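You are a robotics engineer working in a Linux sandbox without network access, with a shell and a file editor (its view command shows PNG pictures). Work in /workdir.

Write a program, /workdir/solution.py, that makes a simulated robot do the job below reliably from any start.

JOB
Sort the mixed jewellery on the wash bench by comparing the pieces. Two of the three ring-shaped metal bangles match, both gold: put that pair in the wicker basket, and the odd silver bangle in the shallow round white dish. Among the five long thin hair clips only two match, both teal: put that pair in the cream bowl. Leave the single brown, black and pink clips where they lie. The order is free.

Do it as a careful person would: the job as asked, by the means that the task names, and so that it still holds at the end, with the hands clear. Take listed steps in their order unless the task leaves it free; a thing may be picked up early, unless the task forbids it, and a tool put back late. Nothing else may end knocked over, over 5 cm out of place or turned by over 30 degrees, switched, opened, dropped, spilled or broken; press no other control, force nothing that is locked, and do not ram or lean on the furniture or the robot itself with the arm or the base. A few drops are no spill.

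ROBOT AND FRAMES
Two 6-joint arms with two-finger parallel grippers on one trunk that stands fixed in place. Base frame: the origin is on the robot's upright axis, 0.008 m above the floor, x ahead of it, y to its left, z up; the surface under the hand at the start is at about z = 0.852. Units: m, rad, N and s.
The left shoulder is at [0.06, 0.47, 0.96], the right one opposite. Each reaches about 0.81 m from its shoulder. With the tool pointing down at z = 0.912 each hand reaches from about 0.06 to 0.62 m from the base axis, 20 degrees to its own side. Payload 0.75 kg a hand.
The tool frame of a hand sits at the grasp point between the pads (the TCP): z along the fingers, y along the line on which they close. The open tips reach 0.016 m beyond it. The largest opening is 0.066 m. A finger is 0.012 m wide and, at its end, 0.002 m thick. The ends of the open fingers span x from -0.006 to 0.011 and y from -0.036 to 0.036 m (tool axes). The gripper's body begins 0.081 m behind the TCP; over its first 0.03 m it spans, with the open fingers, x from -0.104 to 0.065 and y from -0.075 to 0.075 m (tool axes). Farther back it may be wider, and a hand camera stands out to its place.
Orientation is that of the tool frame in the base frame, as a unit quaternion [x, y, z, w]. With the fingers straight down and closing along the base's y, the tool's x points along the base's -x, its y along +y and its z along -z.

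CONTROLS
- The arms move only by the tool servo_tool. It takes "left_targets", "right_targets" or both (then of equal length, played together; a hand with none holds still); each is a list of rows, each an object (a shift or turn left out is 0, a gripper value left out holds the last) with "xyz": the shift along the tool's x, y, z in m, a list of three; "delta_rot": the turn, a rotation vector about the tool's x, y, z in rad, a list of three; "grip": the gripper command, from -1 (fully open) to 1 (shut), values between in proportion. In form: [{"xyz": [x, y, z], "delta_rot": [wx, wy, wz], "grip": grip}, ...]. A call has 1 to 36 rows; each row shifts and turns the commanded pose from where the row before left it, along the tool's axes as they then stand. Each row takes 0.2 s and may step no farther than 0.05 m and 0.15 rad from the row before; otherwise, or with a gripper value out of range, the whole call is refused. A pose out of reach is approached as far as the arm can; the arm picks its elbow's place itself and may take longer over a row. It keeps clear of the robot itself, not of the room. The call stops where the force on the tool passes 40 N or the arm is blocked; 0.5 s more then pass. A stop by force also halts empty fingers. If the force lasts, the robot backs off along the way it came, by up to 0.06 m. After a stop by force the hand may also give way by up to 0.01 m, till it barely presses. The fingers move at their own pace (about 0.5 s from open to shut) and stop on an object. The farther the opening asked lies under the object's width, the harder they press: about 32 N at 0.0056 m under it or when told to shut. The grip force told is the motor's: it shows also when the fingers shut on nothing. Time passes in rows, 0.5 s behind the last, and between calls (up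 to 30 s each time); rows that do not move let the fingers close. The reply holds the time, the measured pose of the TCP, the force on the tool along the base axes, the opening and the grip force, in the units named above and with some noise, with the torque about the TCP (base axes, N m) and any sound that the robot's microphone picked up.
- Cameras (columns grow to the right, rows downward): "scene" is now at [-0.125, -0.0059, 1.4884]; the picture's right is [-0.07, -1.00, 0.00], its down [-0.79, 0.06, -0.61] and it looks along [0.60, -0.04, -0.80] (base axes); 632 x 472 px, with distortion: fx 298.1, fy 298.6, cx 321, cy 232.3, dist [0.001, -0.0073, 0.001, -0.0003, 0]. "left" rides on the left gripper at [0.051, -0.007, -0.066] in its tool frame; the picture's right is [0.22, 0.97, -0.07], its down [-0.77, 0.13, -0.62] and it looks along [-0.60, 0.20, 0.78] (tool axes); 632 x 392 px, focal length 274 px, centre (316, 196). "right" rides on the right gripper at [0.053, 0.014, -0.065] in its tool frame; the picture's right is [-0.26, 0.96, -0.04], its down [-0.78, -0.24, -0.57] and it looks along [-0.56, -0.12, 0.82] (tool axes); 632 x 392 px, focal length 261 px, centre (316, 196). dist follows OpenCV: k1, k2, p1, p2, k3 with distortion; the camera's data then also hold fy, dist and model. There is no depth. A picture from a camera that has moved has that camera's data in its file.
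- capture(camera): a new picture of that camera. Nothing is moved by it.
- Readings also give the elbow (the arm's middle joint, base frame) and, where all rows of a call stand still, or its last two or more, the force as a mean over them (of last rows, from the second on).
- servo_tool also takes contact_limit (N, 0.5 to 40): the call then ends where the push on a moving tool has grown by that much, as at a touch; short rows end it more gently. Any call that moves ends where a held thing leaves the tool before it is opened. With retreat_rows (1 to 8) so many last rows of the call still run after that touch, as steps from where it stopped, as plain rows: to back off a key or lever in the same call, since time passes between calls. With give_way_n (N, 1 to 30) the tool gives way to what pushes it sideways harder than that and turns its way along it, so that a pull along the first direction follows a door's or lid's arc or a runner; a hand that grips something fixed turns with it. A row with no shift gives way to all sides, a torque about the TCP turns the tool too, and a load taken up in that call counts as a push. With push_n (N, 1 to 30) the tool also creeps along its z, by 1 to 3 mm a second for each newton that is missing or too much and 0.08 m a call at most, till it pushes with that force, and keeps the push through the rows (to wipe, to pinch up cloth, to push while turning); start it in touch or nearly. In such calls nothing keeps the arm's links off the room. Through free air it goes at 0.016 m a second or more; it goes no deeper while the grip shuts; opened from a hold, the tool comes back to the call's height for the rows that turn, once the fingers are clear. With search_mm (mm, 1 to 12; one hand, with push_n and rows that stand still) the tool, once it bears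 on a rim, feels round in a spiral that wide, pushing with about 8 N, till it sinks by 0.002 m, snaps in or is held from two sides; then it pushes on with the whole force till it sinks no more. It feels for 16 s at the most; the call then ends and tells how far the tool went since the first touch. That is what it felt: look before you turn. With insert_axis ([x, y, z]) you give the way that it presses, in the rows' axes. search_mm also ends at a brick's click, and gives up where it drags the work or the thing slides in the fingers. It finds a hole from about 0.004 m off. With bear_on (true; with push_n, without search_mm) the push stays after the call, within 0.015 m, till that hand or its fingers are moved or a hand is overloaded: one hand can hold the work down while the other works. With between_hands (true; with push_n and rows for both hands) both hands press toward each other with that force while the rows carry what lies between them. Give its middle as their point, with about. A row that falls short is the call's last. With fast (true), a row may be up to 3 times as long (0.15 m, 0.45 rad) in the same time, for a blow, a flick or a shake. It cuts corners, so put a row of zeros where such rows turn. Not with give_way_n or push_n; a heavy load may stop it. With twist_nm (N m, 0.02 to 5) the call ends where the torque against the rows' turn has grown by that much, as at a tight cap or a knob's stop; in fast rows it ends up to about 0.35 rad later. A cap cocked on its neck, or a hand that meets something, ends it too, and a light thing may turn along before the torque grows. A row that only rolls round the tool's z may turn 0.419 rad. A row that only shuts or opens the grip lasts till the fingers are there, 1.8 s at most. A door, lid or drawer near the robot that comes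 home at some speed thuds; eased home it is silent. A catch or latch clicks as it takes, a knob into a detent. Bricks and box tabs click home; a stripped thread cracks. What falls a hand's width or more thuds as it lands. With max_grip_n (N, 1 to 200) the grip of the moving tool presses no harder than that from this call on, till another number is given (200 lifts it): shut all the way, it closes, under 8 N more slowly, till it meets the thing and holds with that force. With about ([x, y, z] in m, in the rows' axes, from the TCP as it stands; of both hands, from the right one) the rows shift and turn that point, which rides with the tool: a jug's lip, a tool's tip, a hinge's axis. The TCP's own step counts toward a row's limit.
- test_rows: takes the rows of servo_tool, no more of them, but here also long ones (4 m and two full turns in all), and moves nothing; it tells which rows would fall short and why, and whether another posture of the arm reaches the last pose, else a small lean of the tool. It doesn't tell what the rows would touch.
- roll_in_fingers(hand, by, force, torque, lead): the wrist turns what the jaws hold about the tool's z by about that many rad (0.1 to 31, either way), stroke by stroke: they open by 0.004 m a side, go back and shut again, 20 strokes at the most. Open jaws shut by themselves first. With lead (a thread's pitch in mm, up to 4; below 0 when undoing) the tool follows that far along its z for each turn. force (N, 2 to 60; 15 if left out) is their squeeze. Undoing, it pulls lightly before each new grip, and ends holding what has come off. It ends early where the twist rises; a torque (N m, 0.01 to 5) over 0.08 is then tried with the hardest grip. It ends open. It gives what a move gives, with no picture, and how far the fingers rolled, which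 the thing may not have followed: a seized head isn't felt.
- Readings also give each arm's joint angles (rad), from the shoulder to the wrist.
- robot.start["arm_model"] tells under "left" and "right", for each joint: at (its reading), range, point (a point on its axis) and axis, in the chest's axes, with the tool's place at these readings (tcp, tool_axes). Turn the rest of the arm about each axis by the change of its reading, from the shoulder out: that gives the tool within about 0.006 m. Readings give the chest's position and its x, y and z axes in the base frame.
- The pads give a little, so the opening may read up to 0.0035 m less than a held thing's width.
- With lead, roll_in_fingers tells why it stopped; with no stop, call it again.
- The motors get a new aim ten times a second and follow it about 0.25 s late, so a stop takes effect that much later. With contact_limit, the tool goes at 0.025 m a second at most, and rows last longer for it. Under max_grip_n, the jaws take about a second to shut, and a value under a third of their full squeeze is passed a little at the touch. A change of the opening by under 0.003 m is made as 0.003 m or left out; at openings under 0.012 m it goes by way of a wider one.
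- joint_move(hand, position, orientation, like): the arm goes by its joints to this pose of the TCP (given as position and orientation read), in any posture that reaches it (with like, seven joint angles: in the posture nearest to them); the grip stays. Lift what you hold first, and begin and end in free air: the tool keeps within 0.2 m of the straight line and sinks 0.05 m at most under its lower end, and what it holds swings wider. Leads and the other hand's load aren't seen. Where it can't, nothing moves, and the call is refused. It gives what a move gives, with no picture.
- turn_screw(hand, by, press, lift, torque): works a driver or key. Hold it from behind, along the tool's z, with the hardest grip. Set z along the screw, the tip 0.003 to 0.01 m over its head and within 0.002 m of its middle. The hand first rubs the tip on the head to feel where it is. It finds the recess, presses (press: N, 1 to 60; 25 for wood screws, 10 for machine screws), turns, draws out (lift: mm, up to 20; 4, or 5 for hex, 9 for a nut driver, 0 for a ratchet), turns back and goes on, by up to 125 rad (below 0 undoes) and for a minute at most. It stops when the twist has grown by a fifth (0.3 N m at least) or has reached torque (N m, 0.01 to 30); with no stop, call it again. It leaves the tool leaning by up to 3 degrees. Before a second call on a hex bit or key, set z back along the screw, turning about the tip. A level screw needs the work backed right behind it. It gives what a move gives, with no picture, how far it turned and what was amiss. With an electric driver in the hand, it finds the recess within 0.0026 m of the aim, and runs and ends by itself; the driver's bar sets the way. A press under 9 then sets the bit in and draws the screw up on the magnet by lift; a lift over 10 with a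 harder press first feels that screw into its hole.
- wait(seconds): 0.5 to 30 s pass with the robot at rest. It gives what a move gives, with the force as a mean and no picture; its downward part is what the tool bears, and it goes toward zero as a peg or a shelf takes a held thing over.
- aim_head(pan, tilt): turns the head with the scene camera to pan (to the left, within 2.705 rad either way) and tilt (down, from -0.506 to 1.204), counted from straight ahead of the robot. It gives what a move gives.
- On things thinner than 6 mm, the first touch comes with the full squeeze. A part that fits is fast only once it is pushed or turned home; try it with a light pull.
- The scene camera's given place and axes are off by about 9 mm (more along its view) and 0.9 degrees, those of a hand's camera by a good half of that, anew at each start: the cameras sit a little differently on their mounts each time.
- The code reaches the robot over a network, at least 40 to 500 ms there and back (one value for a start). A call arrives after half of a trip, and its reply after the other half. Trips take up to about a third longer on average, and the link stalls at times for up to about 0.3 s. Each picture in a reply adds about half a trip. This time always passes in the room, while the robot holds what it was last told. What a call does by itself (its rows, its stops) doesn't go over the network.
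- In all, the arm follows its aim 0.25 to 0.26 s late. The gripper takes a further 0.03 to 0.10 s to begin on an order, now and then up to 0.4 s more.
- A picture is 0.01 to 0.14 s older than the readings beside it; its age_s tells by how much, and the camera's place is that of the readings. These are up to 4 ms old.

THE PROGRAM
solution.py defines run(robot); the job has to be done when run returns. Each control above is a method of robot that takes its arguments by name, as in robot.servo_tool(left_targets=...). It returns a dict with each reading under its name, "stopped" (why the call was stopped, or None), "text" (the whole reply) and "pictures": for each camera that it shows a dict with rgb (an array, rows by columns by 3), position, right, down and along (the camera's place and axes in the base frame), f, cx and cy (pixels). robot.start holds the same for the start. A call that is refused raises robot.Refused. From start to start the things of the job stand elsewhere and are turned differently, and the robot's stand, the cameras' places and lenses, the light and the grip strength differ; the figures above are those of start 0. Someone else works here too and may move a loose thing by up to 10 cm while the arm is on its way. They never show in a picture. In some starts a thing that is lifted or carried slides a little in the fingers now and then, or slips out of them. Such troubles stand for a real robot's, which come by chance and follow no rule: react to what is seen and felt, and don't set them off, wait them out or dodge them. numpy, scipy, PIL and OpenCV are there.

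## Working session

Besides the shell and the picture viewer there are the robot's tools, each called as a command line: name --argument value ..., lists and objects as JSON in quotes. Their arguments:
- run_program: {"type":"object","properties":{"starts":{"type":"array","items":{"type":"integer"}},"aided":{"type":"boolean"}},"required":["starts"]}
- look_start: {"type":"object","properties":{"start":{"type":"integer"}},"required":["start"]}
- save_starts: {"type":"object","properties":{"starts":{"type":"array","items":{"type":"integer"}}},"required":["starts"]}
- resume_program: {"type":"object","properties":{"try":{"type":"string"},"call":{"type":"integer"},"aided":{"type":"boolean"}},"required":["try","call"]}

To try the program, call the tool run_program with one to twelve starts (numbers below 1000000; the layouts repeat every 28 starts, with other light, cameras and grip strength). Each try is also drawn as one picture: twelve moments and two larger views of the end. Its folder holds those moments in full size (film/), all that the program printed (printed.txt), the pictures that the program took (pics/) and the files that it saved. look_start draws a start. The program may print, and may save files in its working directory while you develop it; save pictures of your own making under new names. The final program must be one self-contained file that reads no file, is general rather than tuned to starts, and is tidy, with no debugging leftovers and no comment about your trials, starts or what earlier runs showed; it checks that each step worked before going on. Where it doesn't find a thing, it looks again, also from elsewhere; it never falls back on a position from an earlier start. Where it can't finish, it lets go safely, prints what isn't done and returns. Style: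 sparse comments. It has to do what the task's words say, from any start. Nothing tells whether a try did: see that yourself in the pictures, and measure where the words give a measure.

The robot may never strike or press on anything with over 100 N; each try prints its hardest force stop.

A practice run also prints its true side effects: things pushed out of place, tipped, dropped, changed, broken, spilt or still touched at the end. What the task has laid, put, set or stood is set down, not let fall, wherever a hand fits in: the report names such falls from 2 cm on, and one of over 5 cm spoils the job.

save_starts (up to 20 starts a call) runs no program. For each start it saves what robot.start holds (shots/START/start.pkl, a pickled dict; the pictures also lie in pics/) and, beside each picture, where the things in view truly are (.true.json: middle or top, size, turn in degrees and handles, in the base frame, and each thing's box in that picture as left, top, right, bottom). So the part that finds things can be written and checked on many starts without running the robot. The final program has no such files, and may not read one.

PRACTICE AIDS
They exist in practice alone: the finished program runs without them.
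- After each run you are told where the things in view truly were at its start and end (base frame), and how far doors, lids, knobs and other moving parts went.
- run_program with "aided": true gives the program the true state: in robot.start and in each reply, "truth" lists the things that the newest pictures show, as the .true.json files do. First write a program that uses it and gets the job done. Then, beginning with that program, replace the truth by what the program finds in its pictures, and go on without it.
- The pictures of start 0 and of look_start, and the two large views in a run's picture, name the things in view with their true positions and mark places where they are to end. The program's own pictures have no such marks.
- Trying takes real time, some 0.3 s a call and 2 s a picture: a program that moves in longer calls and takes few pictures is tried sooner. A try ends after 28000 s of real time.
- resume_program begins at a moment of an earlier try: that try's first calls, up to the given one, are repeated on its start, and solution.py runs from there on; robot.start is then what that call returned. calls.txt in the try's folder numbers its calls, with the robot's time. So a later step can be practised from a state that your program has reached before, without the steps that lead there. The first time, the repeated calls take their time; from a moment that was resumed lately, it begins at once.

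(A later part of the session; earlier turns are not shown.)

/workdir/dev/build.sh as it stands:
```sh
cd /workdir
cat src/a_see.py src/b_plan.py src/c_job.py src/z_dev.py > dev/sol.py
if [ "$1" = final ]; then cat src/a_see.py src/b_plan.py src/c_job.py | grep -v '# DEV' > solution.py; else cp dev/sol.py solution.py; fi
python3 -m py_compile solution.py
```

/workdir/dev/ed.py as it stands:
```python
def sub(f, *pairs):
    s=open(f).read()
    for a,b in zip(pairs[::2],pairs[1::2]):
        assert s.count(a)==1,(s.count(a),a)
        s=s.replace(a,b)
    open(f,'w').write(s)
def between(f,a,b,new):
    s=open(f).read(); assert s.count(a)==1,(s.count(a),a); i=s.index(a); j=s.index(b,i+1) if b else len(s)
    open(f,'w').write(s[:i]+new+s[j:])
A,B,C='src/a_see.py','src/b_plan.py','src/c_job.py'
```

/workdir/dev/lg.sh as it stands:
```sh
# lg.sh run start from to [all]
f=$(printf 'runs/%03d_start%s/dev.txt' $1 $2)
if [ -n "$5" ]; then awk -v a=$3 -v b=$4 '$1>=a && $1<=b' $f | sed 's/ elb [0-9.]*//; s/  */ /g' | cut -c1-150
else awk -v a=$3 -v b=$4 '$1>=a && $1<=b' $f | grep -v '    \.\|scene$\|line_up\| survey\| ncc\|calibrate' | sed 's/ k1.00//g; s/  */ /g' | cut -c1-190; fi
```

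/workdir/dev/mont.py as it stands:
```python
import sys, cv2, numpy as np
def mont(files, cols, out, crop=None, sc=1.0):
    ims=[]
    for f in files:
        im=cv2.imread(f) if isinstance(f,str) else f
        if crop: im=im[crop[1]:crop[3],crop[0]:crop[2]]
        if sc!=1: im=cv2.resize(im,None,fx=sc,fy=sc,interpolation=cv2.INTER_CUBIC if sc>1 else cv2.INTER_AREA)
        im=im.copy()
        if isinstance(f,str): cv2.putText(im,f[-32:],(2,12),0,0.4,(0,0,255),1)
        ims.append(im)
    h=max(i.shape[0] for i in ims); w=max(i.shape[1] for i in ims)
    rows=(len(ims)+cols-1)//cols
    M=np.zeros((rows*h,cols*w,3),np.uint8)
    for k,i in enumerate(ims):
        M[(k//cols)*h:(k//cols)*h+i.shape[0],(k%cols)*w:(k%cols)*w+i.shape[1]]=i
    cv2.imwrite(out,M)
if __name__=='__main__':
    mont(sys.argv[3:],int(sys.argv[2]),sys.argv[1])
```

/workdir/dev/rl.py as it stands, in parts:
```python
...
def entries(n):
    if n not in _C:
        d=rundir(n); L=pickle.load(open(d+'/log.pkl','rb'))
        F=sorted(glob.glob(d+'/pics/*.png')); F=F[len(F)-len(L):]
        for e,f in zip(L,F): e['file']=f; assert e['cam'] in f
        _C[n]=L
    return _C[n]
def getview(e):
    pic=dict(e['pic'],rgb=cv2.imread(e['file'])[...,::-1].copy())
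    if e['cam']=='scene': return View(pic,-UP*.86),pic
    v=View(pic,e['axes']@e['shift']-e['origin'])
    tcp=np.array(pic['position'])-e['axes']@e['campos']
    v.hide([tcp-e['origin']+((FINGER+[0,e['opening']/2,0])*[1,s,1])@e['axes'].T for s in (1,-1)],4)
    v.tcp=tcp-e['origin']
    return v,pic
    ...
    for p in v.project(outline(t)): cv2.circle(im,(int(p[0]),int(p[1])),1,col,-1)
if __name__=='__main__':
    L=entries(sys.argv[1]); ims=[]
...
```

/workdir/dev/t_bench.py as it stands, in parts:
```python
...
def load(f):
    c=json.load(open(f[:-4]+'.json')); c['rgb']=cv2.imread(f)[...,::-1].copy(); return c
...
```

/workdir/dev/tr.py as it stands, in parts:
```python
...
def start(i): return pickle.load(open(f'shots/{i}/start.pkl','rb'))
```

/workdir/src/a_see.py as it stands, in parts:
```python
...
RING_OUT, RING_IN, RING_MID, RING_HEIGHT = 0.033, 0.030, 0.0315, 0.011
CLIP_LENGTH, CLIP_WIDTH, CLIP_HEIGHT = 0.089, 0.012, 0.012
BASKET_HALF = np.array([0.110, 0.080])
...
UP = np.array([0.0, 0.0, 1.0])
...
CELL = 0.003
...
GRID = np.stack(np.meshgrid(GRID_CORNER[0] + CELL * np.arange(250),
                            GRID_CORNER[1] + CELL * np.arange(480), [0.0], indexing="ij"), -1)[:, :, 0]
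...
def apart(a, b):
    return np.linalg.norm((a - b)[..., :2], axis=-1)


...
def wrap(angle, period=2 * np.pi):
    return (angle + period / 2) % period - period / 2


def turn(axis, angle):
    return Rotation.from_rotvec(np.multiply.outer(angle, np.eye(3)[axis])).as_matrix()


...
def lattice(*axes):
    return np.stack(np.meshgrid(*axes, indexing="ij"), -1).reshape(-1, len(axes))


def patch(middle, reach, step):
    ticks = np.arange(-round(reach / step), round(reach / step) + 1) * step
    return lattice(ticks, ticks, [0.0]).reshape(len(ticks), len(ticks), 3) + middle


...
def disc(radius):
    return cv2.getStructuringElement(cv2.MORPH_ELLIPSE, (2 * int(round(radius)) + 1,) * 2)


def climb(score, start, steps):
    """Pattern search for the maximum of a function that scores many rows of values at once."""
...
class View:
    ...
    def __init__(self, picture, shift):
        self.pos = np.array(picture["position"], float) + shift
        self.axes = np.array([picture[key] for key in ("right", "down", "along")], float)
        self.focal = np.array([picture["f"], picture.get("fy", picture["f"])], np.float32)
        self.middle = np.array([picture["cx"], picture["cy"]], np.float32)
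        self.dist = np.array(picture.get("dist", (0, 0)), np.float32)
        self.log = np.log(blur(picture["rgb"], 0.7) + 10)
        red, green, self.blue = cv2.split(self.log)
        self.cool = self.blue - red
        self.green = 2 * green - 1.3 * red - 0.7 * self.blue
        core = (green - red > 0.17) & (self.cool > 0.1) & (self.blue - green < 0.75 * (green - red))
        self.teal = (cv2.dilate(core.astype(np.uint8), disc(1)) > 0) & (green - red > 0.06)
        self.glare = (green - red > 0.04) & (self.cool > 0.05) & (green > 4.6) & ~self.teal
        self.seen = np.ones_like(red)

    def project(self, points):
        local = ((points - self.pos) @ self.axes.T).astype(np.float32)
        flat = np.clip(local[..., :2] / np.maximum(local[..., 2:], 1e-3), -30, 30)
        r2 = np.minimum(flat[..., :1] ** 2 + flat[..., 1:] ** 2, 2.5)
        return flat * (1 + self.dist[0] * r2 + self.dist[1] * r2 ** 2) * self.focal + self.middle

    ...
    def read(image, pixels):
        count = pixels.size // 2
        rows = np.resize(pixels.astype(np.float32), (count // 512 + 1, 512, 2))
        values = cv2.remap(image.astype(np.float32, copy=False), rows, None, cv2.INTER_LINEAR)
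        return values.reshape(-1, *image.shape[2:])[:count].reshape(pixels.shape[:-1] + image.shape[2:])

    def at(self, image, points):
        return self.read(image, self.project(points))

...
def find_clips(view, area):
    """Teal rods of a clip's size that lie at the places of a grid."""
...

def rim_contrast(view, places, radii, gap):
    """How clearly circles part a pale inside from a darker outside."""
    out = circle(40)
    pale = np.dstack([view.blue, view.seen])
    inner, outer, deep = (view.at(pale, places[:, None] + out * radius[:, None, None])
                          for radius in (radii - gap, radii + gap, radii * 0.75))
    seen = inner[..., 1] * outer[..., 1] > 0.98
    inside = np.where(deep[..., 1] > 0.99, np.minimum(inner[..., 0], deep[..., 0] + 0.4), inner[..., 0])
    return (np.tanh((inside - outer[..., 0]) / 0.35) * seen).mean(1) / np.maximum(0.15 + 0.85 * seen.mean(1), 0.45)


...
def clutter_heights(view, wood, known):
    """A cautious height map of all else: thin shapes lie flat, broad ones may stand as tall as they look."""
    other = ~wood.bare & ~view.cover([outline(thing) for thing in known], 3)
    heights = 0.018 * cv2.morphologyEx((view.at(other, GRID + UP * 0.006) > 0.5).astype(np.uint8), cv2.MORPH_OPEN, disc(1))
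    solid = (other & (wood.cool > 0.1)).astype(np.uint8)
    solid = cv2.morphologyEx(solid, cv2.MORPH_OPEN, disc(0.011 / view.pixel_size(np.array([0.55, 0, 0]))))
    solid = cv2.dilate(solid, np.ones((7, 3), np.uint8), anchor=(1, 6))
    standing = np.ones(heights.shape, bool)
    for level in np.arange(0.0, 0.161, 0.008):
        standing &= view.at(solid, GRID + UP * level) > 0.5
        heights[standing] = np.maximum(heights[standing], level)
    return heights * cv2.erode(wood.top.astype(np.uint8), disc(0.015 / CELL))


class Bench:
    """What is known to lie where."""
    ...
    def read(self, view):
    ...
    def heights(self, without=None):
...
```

View /workdir/dev/m1.png

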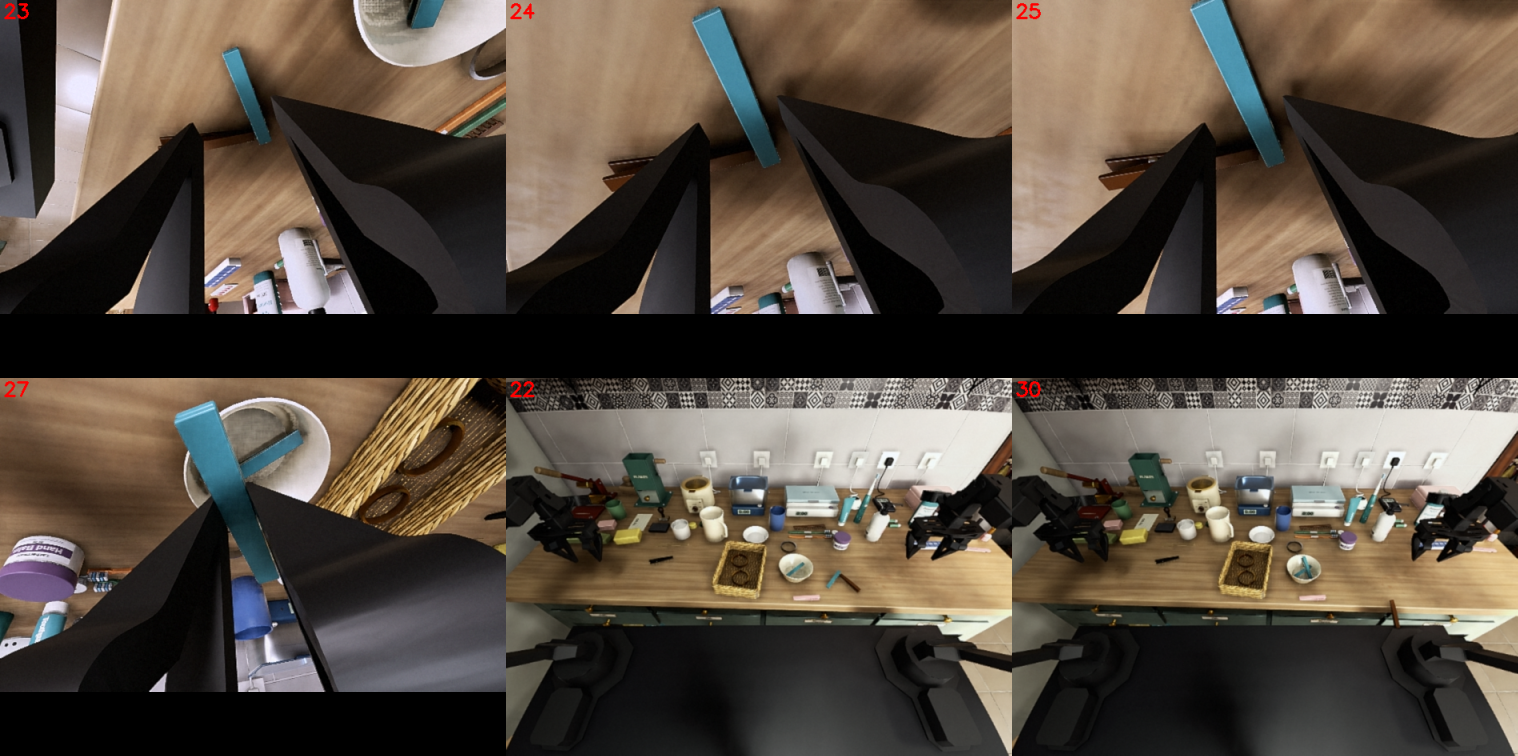

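View /workdir/dev/m0.png

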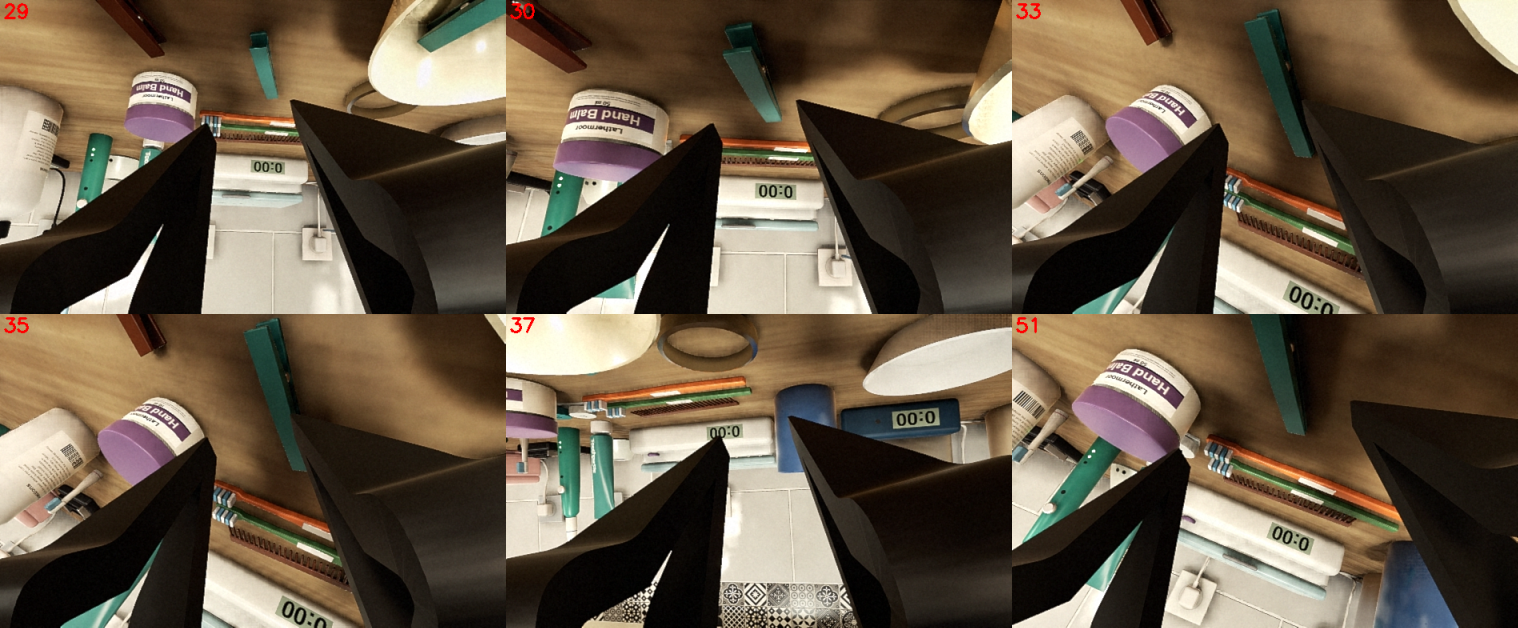

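```bash
cd /workdir && cat > dev/t_hm.py <<'E'
from rl import *
ims=[]
for a in sys.argv[1:]:
    r,k=a.rsplit(':',1); e=entries(r)[int(k)]; v,pic=getview(e); b=Bench(); b.read(v)
    o=v.at(pic['rgb'],GRID).astype('u1')[...,::-1]; H=b.heights()
    h=cv2.applyColorMap(np.clip(np.sqrt(H/.16)*255,0,255).astype('u1'),cv2.COLORMAP_JET)
    ims+=[cv2.resize(x[205:30:-1,250:60:-1],None,fx=2,fy=2,interpolation=0) for x in (o,h)]
mont(ims,4,'dev/m0.png')
E
python3 dev/t_hm.py 10:17:28 10:4:22; python3 - <<'E'
import pickle,numpy as np
L=pickle.load(open('/workdir/runs/010_start4/log.pkl','rb'))
for t in L[23]['truth']:
    if 'clip' in t['name']: print({k:v for k,v in t.items() if k not in('box',)})
M=pickle.load(open('/workdir/runs/010_start4/moves.pkl','rb'))
for m in M:
    if 162<m[0]<171: print(m[0],[(t['centre'],t['yaw'],t['tilt']) for t in m[6] if t['name']=='hair clip' and t['centre'][1]<-.2])
st=pickle.load(open('/workdir/shots/0/start.pkl','rb')); m=st['arm_model']['right']; s,e,w=np.array(m['point'])[[1,3,5]]
print(np.linalg.norm(e-s)+np.linalg.norm(w-e),np.linalg.norm(m['tcp']-w),s)
E
```

```text
{'name': 'hair clip', 'centre': [0.366, -0.154, 0.89], 'size': [0.089, 0.012, 0.003], 'yaw': 132.0, 'tilt': 19, 'foot_top_z': [0.883, 0.897]}
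{'name': 'hair clip', 'centre': [0.338, -0.295, 0.866], 'size': [0.089, 0.012, 0.003], 'yaw': 139.0, 'tilt': 0, 'foot_top_z': [0.864, 0.867]}
{'name': 'hair clip', 'centre': [0.323, -0.349, 0.866], 'size': [0.089, 0.012, 0.003], 'yaw': 30.0, 'tilt': 0, 'foot_top_z': [0.864, 0.867]}
{'name': 'hair clip', 'centre': [0.441, 0.372, 0.866], 'size': [0.089, 0.012, 0.003], 'yaw': -71.0, 'tilt': 0, 'foot_top_z': [0.864, 0.867]}
{'name': 'hair clip', 'centre': [0.259, -0.181, 0.866], 'size': [0.089, 0.012, 0.003], 'yaw': 90.0, 'tilt': 0, 'foot_top_z': [0.864, 0.867]}
{'name': 'hair clip jaw', 'centre': [0.34, -0.297, 0.873], 'handles': [[0.367, -0.32, 0.878]], 'moves': 'turns', 'axis': [0.65, 0.76, 0.0], 'pivot': [0.351, -0.307, 0.87], 'now': -0.0, 'shut_open': [0.0, 19.0]}
{'name': 'hair clip jaw', 'centre': [0.259, -0.184, 0.873], 'handles': [[0.26, -0.22, 0.878]], 'moves': 'turns', 'axis': [1.0, 0.0, 0.0], 'pivot': [0.259, -0.2, 0.87], 'now': -0.0, 'shut_open': [0.0, 19.0]}
{'name': 'hair clip jaw', 'centre': [0.321, -0.351, 0.873], 'handles': [[0.29, -0.368, 0.878]], 'moves': 'turns', 'axis': [0.49, -0.87, 0.0], 'pivot': [0.308, -0.358, 0.87], 'now': -0.0, 'shut_open': [0.0, 19.0]}
{'name': 'hair clip jaw', 'centre': [0.366, -0.158, 0.897], 'handles': [[0.389, -0.185, 0.899]], 'moves': 'turns', 'axis': [0.72, 0.62, 0.32], 'pivot': [0.377, -0.168, 0.893], 'now': -0.0, 'shut_open': [0.0, 19.0]}
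162.8 [([0.338, -0.295, 0.866], 139.0, 0), ([0.323, -0.349, 0.866], 30.0, 0)]
163.8 [([0.338, -0.295, 0.866], 139.0, 0), ([0.323, -0.349, 0.866], 30.0, 0)]
165.2 [([0.333, -0.301, 0.866], 137.0, 2), ([0.21, -0.446, 0.853], 9.0, 40)]
167.1 [([0.307, -0.278, 0.961], 138.0, 1), ([0.21, -0.446, 0.853], 10.0, 40)]
170.1 [([0.21, -0.446, 0.853], 10.0, 40)]
0.605872941051641 0.19971527232537828 [ 0.06 -0.47  0.  ]
```

View /workdir/dev/m0.png

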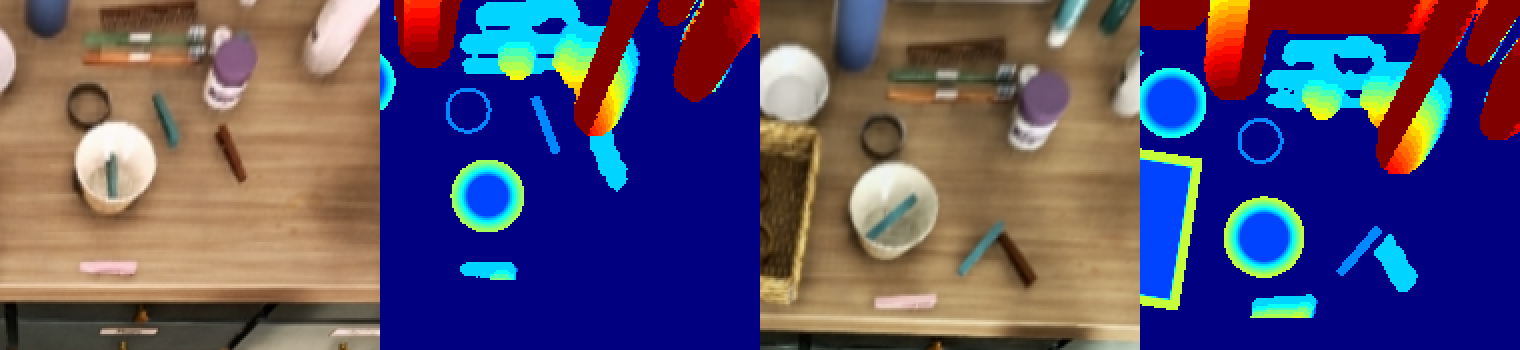

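```bash
cd /workdir && cat dev/t_held.py; python3 dev/t_held.py 10:17 | cut -c1-130 | awk 'NR%3==1' | head -40; sh dev/lg.sh 10 17 187 212 a | cut -c1-110; sh dev/lg.sh 10 17 298 345
```

```text
import sys; sys.path[:0]=['dev']
from rl import *
for n in sys.argv[1:]:
    last=None
    for t,h,p,q,op,hold,T in pickle.load(open(rundir(n)+'/moves.pkl','rb')):
        if not hold: last=None; continue
        R=Rotation.from_quat(q).as_matrix(); tip=p+R@TIP
        if not T: continue
        o=min(T,key=lambda o:np.linalg.norm(o['centre']-tip)); loc=(o['centre']-tip)@R*1000
        if last is None or np.linalg.norm(loc-last[0])>5 or abs(op-last[1])>.001:
            print(n,'NEW' if last is None else '   ','%.0f'%t,h[0],o['name'][-4:],np.round(loc).astype(int),'tilt',o['tilt'],'op',op,'tip',np.round(tip,2)); last=(loc,op)
10:17 NEW 30 l ngle [ -1 -33  -7] tilt 3 op 0.0063 tip [0.35 0.33 0.96]
10:17     88 l ngle [-1 35 -7] tilt 0 op 0.0133 tip [0.42 0.1  0.87]
10:17     120 r clip [ 67   7 225] tilt 0 op 0.0 tip [ 0.38 -0.15  1.09]
10:17     155 r clip [-5 -3 17] tilt 33 op 0.0206 tip [ 0.42 -0.14  0.9 ]
10:17     262 r ngle [ 15 -24  14] tilt 0 op 0.0136 tip [0.58 0.06 0.9 ]
10:17     340 r clip [-223  115  205] tilt 0 op 0.0 tip [ 0.26 -0.45  1.06]
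 187.8 . r 1 [ 0.5191 -0.2293 0.8999] lag [-1.2 2.4 2.6] F [-3.0, -1.4, 2.1] 0.0318 
 187.8 pic 35 right {clip 0.536,-0.221,-0.001 y19 t0}
 187.8 spot <teal 0.533,-0.215,0.000 y20 k1.00 s0.50 t-0.17>
 187.8 line_up [0.0036 0.0051 0. ] [ 0.0034 -0.0074 0.862 ]
 189.0 . r 1 [ 0.5196 -0.2293 0.8957] lag [-0.6 2.4 -1.6] F [11.7, 9.8, 3.0] 0.0318 
 189.9 . r 1 [ 0.5211 -0.2282 0.8927] lag [-1. 2.1 3.5] F [7.2, 5.7, 4.4] 0.0318 
 190.8 . r 1 [ 0.5212 -0.228 0.8875] lag [-1. 2.3 6.3] F [4.8, 4.5, 5.1] 0.0318 
 191.7 . r 1 [ 0.5221 -0.2276 0.88 ] lag [-0.9 2.3 6.8] F [4.8, 4.1, 6.5] 0.0318 
 192.6 . r 1 [ 0.522 -0.2276 0.874 ] lag [-1. 2.3 6.5] F [4.2, 3.7, 5.3] 0.0318 
 193.6 . r 1 [ 0.5223 -0.2273 0.8708] lag [-0.7 2.6 5.8] F [5.5, 4.0, 6.2] 0.0318 
 194.5 . r 1 [ 0.5227 -0.2276 0.8675] lag [-0.3 2.3 5. ] F [3.8, 4.9, 5.8] 0.0318 
 195.4 . r 1 [ 0.5227 -0.2281 0.8642] lag [-0.3 1.8 4.2] F [-2.6, -1.2, 4.2] 0.0318 
 196.3 . r 1 [ 0.5225 -0.2277 0.8635] lag [-0.4 2.2 6. ] F [0.3, 1.2, 7.9] 0.0318 
 197.3 . r 1 [ 0.5227 -0.2276 0.8634] lag [-0.3 2.3 8.4] F [-1.4, 1.4, 9.9] 0.0315 
 198.2 . r 1 [ 0.5217 -0.2288 0.8649] lag [-1.2 1.2 -2.4] F [-19.0, -13.5, -2.1] 0.0318 
 198.2 touch [-0.0009 -0.0015 -0.0044]
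 199.5 . r 2 [ 0.5217 -0.2287 0.8661] lag [-1.1 1.3 -1.3] F [-20.3, -14.5, -2.3] 0.0199 
 200.4 . r 1 [ 0.5217 -0.2287 0.8661] lag [-1.1 1.3 1.2] F [-16.4, -11.6, 0.0] 0.0199 
 201.4 . r 1 [ 0.5225 -0.2283 0.8659] lag [-0.4 1.7 3.6] F [1.4, 1.1, 4.0] 0.0199 
 202.3 . r 1 [ 0.5232 -0.2275 0.8656] lag [0.2 2.4 5.8] F [2.5, 2.5, 5.7] 0.0199 
 203.2 . r 1 [ 0.5231 -0.2273 0.8627] lag [0.2 2.6 5.4] F [-1.1, -1.6, 5.0] 0.0199 
 204.4 . r 1 [ 0.5235 -0.228 0.861 ] lag [1.3 2.8 6.1] F [14.9, 12.0, 10.8] 0.0206 
 205.3 . r 1 [ 0.5235 -0.228 0.8609] lag [2.2 3.3 8.6] F [17.8, 14.6, 13.6] 0.0206 
 206.2 . r 1 [ 0.5235 -0.2281 0.8609] lag [ 2.2 3.2 11.1] F [17.1, 14.8, 13.7] 0.0206 
 207.1 . r 1 [ 0.5235 -0.2281 0.8608] lag [ 2.2 3.2 13.5] F [14.3, 12.8, 17.1] 0.0206 
 208.2 . r 1 [ 0.52 -0.2307 0.861 ] lag [-1. 0.7 -3.9] F [-2.5, -2.4, 0.4] 0.0203 
 209.5 . r 2 [ 0.5207 -0.2308 0.8656] lag [-0.4 0.5 0.7] F [-5.6, -2.6, 2.8] 0 
 209.5 shut 0
 210.9 . r 2 [ 0.5196 -0.2308 0.8658] lag [-1.4 0.5 0.9] F [-14.7, -11.3, -0.4] 0.0318 
 298.0 grasp <teal 0.526,-0.223,0.000 y20 s0.66 t-0.09> right 20 -24 0.023 6.036 bowl
 303.9 pic 53 right {clip 0.533,-0.221,-0.000 y19 t0} {clip 0.425,-0.127,0.005 y180 t32} {clip 0.481,-0.313,-0.000 y-154 t0} {bowl 0.429,-0.129,-0.000 y80 t0}
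 303.9 spot <teal 0.518,-0.218,0.000 y20 s0.56 t-0.18>
 306.7 pic 54 right {clip 0.541,-0.226,-0.000 y19 t0} {clip 0.489,-0.318,-0.000 y-154 t0}
 306.7 spot <teal 0.512,-0.234,0.000 y16 s0.43 t-0.17>
 308.9 pic 55 right {clip 0.545,-0.215,-0.000 y19 t0} {clip 0.493,-0.307,-0.000 y-154 t0}
 308.9 spot <teal 0.531,-0.213,0.000 y27 s0.38 t-0.17>
 311.1 pic 56 right {clip 0.530,-0.225,-0.000 y19 t0} {clip 0.478,-0.317,-0.000 y-154 t0}
 311.1 spot <teal 0.525,-0.226,0.000 y17 s0.43 t-0.18>
 323.3 touch [-0. -0.0004 -0.0052]
 334.2 shut 0.0101
 340.3 LOST
 344.4 pic 58 right {clip 0.527,-0.230,-0.000 y19 t0} {clip 0.421,-0.129,0.005 y180 t32} {bowl 0.425,-0.131,-0.000 y80 t0}
 344.4 inspect [ 0.4192 -0.13 0. ] <teal 0.522,-0.217,0.000 y20 s0.80 t-0.15> 1
```

```bash
cd /workdir && cat > dev/t_mask.py <<'E'
from rl import *
ims=[]
for a in sys.argv[1:]:
    r,k=a.rsplit(':',1); e=entries(r)[int(k)]; v,pic=getview(e)
    im=(255*(pic['rgb'][...,::-1]/255)**.6).astype('u1').copy()
    cs,_=cv2.findContours((v.teal*v.seen).astype('u1'),cv2.RETR_LIST,1); cv2.drawContours(im,cs,-1,(0,0,255),1)
    ims.append(im[:230,130:470])
mont(ims,4,'dev/m0.png')
E
python3 dev/t_mask.py 10:17:30 10:17:33 10:17:54 10:17:55 10:4:25 9:1:17 9:15:34 10:17:19
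```

```text
(no output)
```

View /workdir/dev/m0.png

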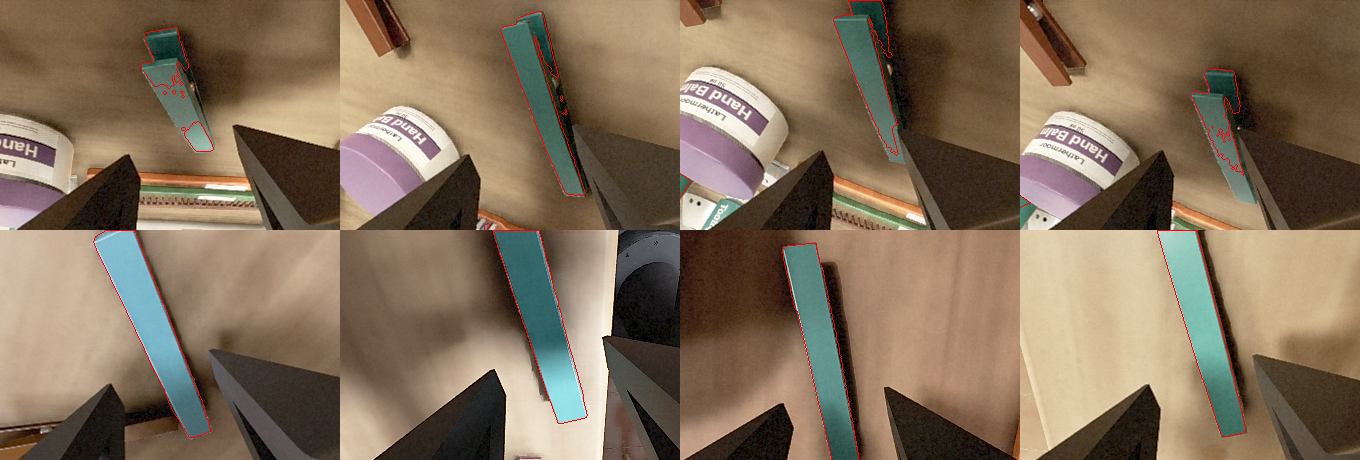

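```bash
cd /workdir && cat > /tmp/e.py <<'E'
import sys; sys.path.insert(0,'dev')
from ed import *
sub(A,'''        core = (green - red > 0.17) & (self.cool > 0.1) & (self.blue - green < 0.75 * (green - red))
        self.teal = (cv2.dilate(core.astype(np.uint8), disc(1)) > 0) & (green - red > 0.06)
''','''        faint = (green - red > 0.08) & (self.cool > -0.06) & (self.blue - green < 0.75 * (green - red))
        self.teal = ndimage.binary_propagation(faint & (green - red > 0.17) & (self.cool > 0.1), mask=faint)
''',
'''def rim_contrast(''','''def fit_wedge(view, clip):
    """Refines a clip in a close picture, where its shape shows: a wedge, thin at the nose."""
    wedge = lattice([-0.5, 0.5], [-0.5, 0.5], [0, 1]) * [CLIP_LENGTH, CLIP_WIDTH, 1]
    wedge[:, 2] *= CLIP_HEIGHT - CLIP_TAPER * wedge[:, 0]
    first, second = np.array([(i, i + bit) for i in range(8) for bit in (1, 2, 4) if not i & bit]).T
    sums = np.cumsum((2.0 * view.teal - ~view.glare) * view.seen, 1)
    rows = np.arange(0.0, len(sums), 2)[:, None, None]

    def overlap(fits):
        pixels = view.project(fits[:, None, :3] * [1, 1, 0] + UP * clip.pos[2] + fits[:, 3, None, None] * wedge @ turn(2, -fits[:, 2]))
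        start, run = pixels[:, first], pixels[:, second] - pixels[:, first]
        part = (rows - start[..., 1]) / (run[..., 1] + 1e-6)
        columns, crosses = start[..., 0] + part * run[..., 0], np.abs(part - 0.5) <= 0.5
        left, right = np.where(crosses, columns, 1e4).min(-1), np.where(crosses, columns, 0).max(-1)
        before, after = (view.read(sums, np.dstack([np.clip(end, 0, sums.shape[1] - 1), rows[..., 0] + 0 * end]))
                         for end in (np.minimum(left, right), right))
        return (after - before).sum(0) * (1 - 4 * (fits[:, 3] - 1) ** 2)

    unit = np.array([1, 1, 15, 15])
    fit, _ = max((climb(overlap, np.r_[clip.pos[:2], clip.yaw + flip, 1], (0.0015 * unit, 0.0005 * unit))
                  for flip in (0, np.pi)), key=lambda found: found[1])
    return replace(clip, pos=np.r_[fit[:2], clip.pos[2]], yaw=fit[2])


def rim_contrast(''',
'CLIP_LENGTH, CLIP_WIDTH, CLIP_HEIGHT = 0.089, 0.012, 0.012','CLIP_LENGTH, CLIP_WIDTH, CLIP_HEIGHT, CLIP_TAPER = 0.089, 0.012, 0.011, 0.125')
E
python3 /tmp/e.py; sh dev/build.sh; cat > dev/t_wedge.py <<'E'
from rl import *
from multiprocessing import Pool
import time
def check(job):
    cv2.setNumThreads(1)
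    r,k=job; e=entries(r)[k]
    v,pic=getview(e)
    P=[t for t in e['truth'] if t['name']=='hair clip' and t['tilt']==0 and apart(t['centre']-e['origin'],v.tcp)<.1]
    for t in P:
        c0=(t['centre']-e['origin'])*[1,1,0]
        for c in find_clips(v,patch(c0,.07,CELL))[:1]:
            if apart(c.pos,c0)<.035:
                t0=time.time(); w=fit_wedge(v,c); X=e['axes'][:,0]*[1,1,0]; X/=np.linalg.norm(X); Y=np.cross(UP,X)
                f=lambda c:[(c.pos-c0)@X*1000,(c.pos-c0)@Y*1000,np.degrees(wrap(c.yaw-np.radians(t['yaw']),np.pi))]
                return r,k,round(v.tcp[2]*1000),np.round(f(c)+f(w),1),abs(wrap(w.yaw-np.radians(t['yaw'])))<1,'%.2f %.1fs'%(c.score,time.time()-t0)
if __name__=='__main__':
    jobs=[(r,k) for r in sys.argv[1:] for k,e in enumerate(entries(r)) if e['cam']!='scene' and not e['hold'] and (abs(e['opening']-.032)<.002 or abs(e['opening']-.023)<.0015)]
    for x in Pool(2).map(check,jobs):
        if x and x[2]<70: print(*x)
E
OMP_NUM_THREADS=1 python3 dev/t_wedge.py 10:1 10:17 10:4 10:5 10:7 10:8 9:15
```

```text
10:1 16 47 [-4.3  0.8  2.5 -2.2  0.8  1.7] False 0.71 0.0s
10:1 17 44 [-4.1  0.9  2.8 -3.1  0.7  2.4] False 0.68 0.0s
10:1 24 47 [0.8 3.1 3.9 4.  2.8 3. ] True 0.67 0.0s
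10:17 18 49 [ 1.5  1.7 -2.6  6.9  1.7 -2.2] True 0.71 0.0s
10:17 19 46 [ 1.9  1.6 -2.5  6.6  1.3 -2. ] True 0.62 0.0s
10:17 22 50 [ 3.3 -1.3 -2.4  7.6 -1.5 -1.9] True 0.71 0.0s
10:17 23 49 [ 2.5 -1.6 -2.3  7.9 -1.6 -1.9] True 0.64 0.0s
10:17 30 49 [ 7.8  4.3 -1.   9.2  3.7 -3.2] True 0.64 0.0s
10:17 33 52 [ 2.5 -6.6  1.2  8.2 -6.9  1.2] True 0.55 0.0s
10:17 34 36 [ 4.8 -5.6  1.  10.  -5.7 -0.3] True 0.56 0.0s
10:17 35 53 [ 0.5 -6.2  1.4  7.3 -6.4  1. ] True 0.50 0.0s
10:17 54 48 [22.5 -5.5 -3.7 29.8 -7.8 -3.7] True 0.46 0.0s
10:17 55 39 [14.1 -5.3  2.  15.  -5.7  0.3] True 0.49 0.0s
10:17 56 51 [ 3.7 -1.8 -1.4 21.9 -6.2 -2.7] True 0.43 0.0s
10:4 16 47 [-1.4  2.1  1.2  7.7  1.8  1.6] True 0.70 0.0s
10:4 17 45 [0.2 2.3 1.  4.9 1.9 0.6] False 0.63 0.0s
10:4 24 50 [-17.4   1.7   1.3  -6.8   1.5   2.2] True 0.78 0.0s
10:4 25 47 [-17.1   1.9   1.3  -4.    1.8   1.7] True 0.77 0.0s
10:5 18 50 [-5.5  1.3  0.2 -1.2  1.3  0.7] True 0.82 0.0s
10:5 19 47 [-5.1  1.4  0.4 -0.8  1.3  0.8] True 0.79 0.0s
10:5 26 50 [-5.5  0.7  0.3 -2.9  0.7  0.7] True 0.78 0.0s
10:5 27 49 [-7.9  1.   0.4 -1.2  0.6  0.8] True 0.80 0.0s
10:7 19 46 [4.3 1.5 3.3 5.  1.7 2.9] False 0.78 0.0s
10:7 20 46 [6.1 2.5 3.6 5.7 2.8 2.8] False 0.79 0.0s
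10:7 27 47 [ 1.3 11.9  3.5  0.6 11.7  3.5] True 0.75 0.0s
10:7 28 46 [ 0.6 11.8  3.9  0.6 11.8  3.5] True 0.81 0.0s
10:8 17 51 [-4.5 -4.6 -1.6 -3.4 -4.6 -0.7] True 0.74 0.0s
10:8 20 52 [-16.4  -0.7  -0.5 -16.4  -0.7  -0.9] False 0.68 0.0s
10:8 21 52 [-15.   -0.5  -0.3 -13.2  -0.6  -0.8] False 0.62 0.0s
10:8 28 53 [ 5.9  0.8  0.4  4.3  0.7 -0.4] True 0.76 0.0s
9:15 16 47 [-14.   -4.2  -2.1 -10.1  -4.1  -1.7] True 0.72 0.0s
```

```bash
cd /workdir && cat > /tmp/e.py <<'E'
import sys; sys.path.insert(0,'dev')
from ed import *
between(A,'def fit_wedge','def rim_contrast','')
sub(A,'CLIP_LENGTH, CLIP_WIDTH, CLIP_HEIGHT, CLIP_TAPER = 0.089, 0.012, 0.011, 0.125','CLIP_LENGTH, CLIP_WIDTH, CLIP_HEIGHT, CLIP_TAPER = 0.089, 0.012, 0.012, 0.125',
'''    solid = cv2.dilate(solid, np.ones((7, 3), np.uint8), anchor=(1, 6))
''','''    # The foot of a thing takes on the colour of the wood.
    footed, solid = (cv2.dilate(solid, np.ones((rows, 3), np.uint8), anchor=(1, rows - 1)) for rows in (5, 1))
''',
'view.at(solid, GRID + UP * level) > 0.5','view.at(footed if level < 0.03 else solid, GRID + UP * level) > 0.5')
E
python3 /tmp/e.py; sh dev/build.sh; sed -i 's/x\[205:30:-1,250:60:-1\],None,fx=2,fy=2/x[215:70:-1,380:60:-1],None,fx=1.2,fy=1.2/' dev/t_hm.py; python3 dev/t_hm.py 10:17:2 10:4:2 10:1:2 10:5:2 10:7:2 10:8:2 9:15:2 9:19:2 8:2:2 8:6:2
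```

```text
(no output)
```

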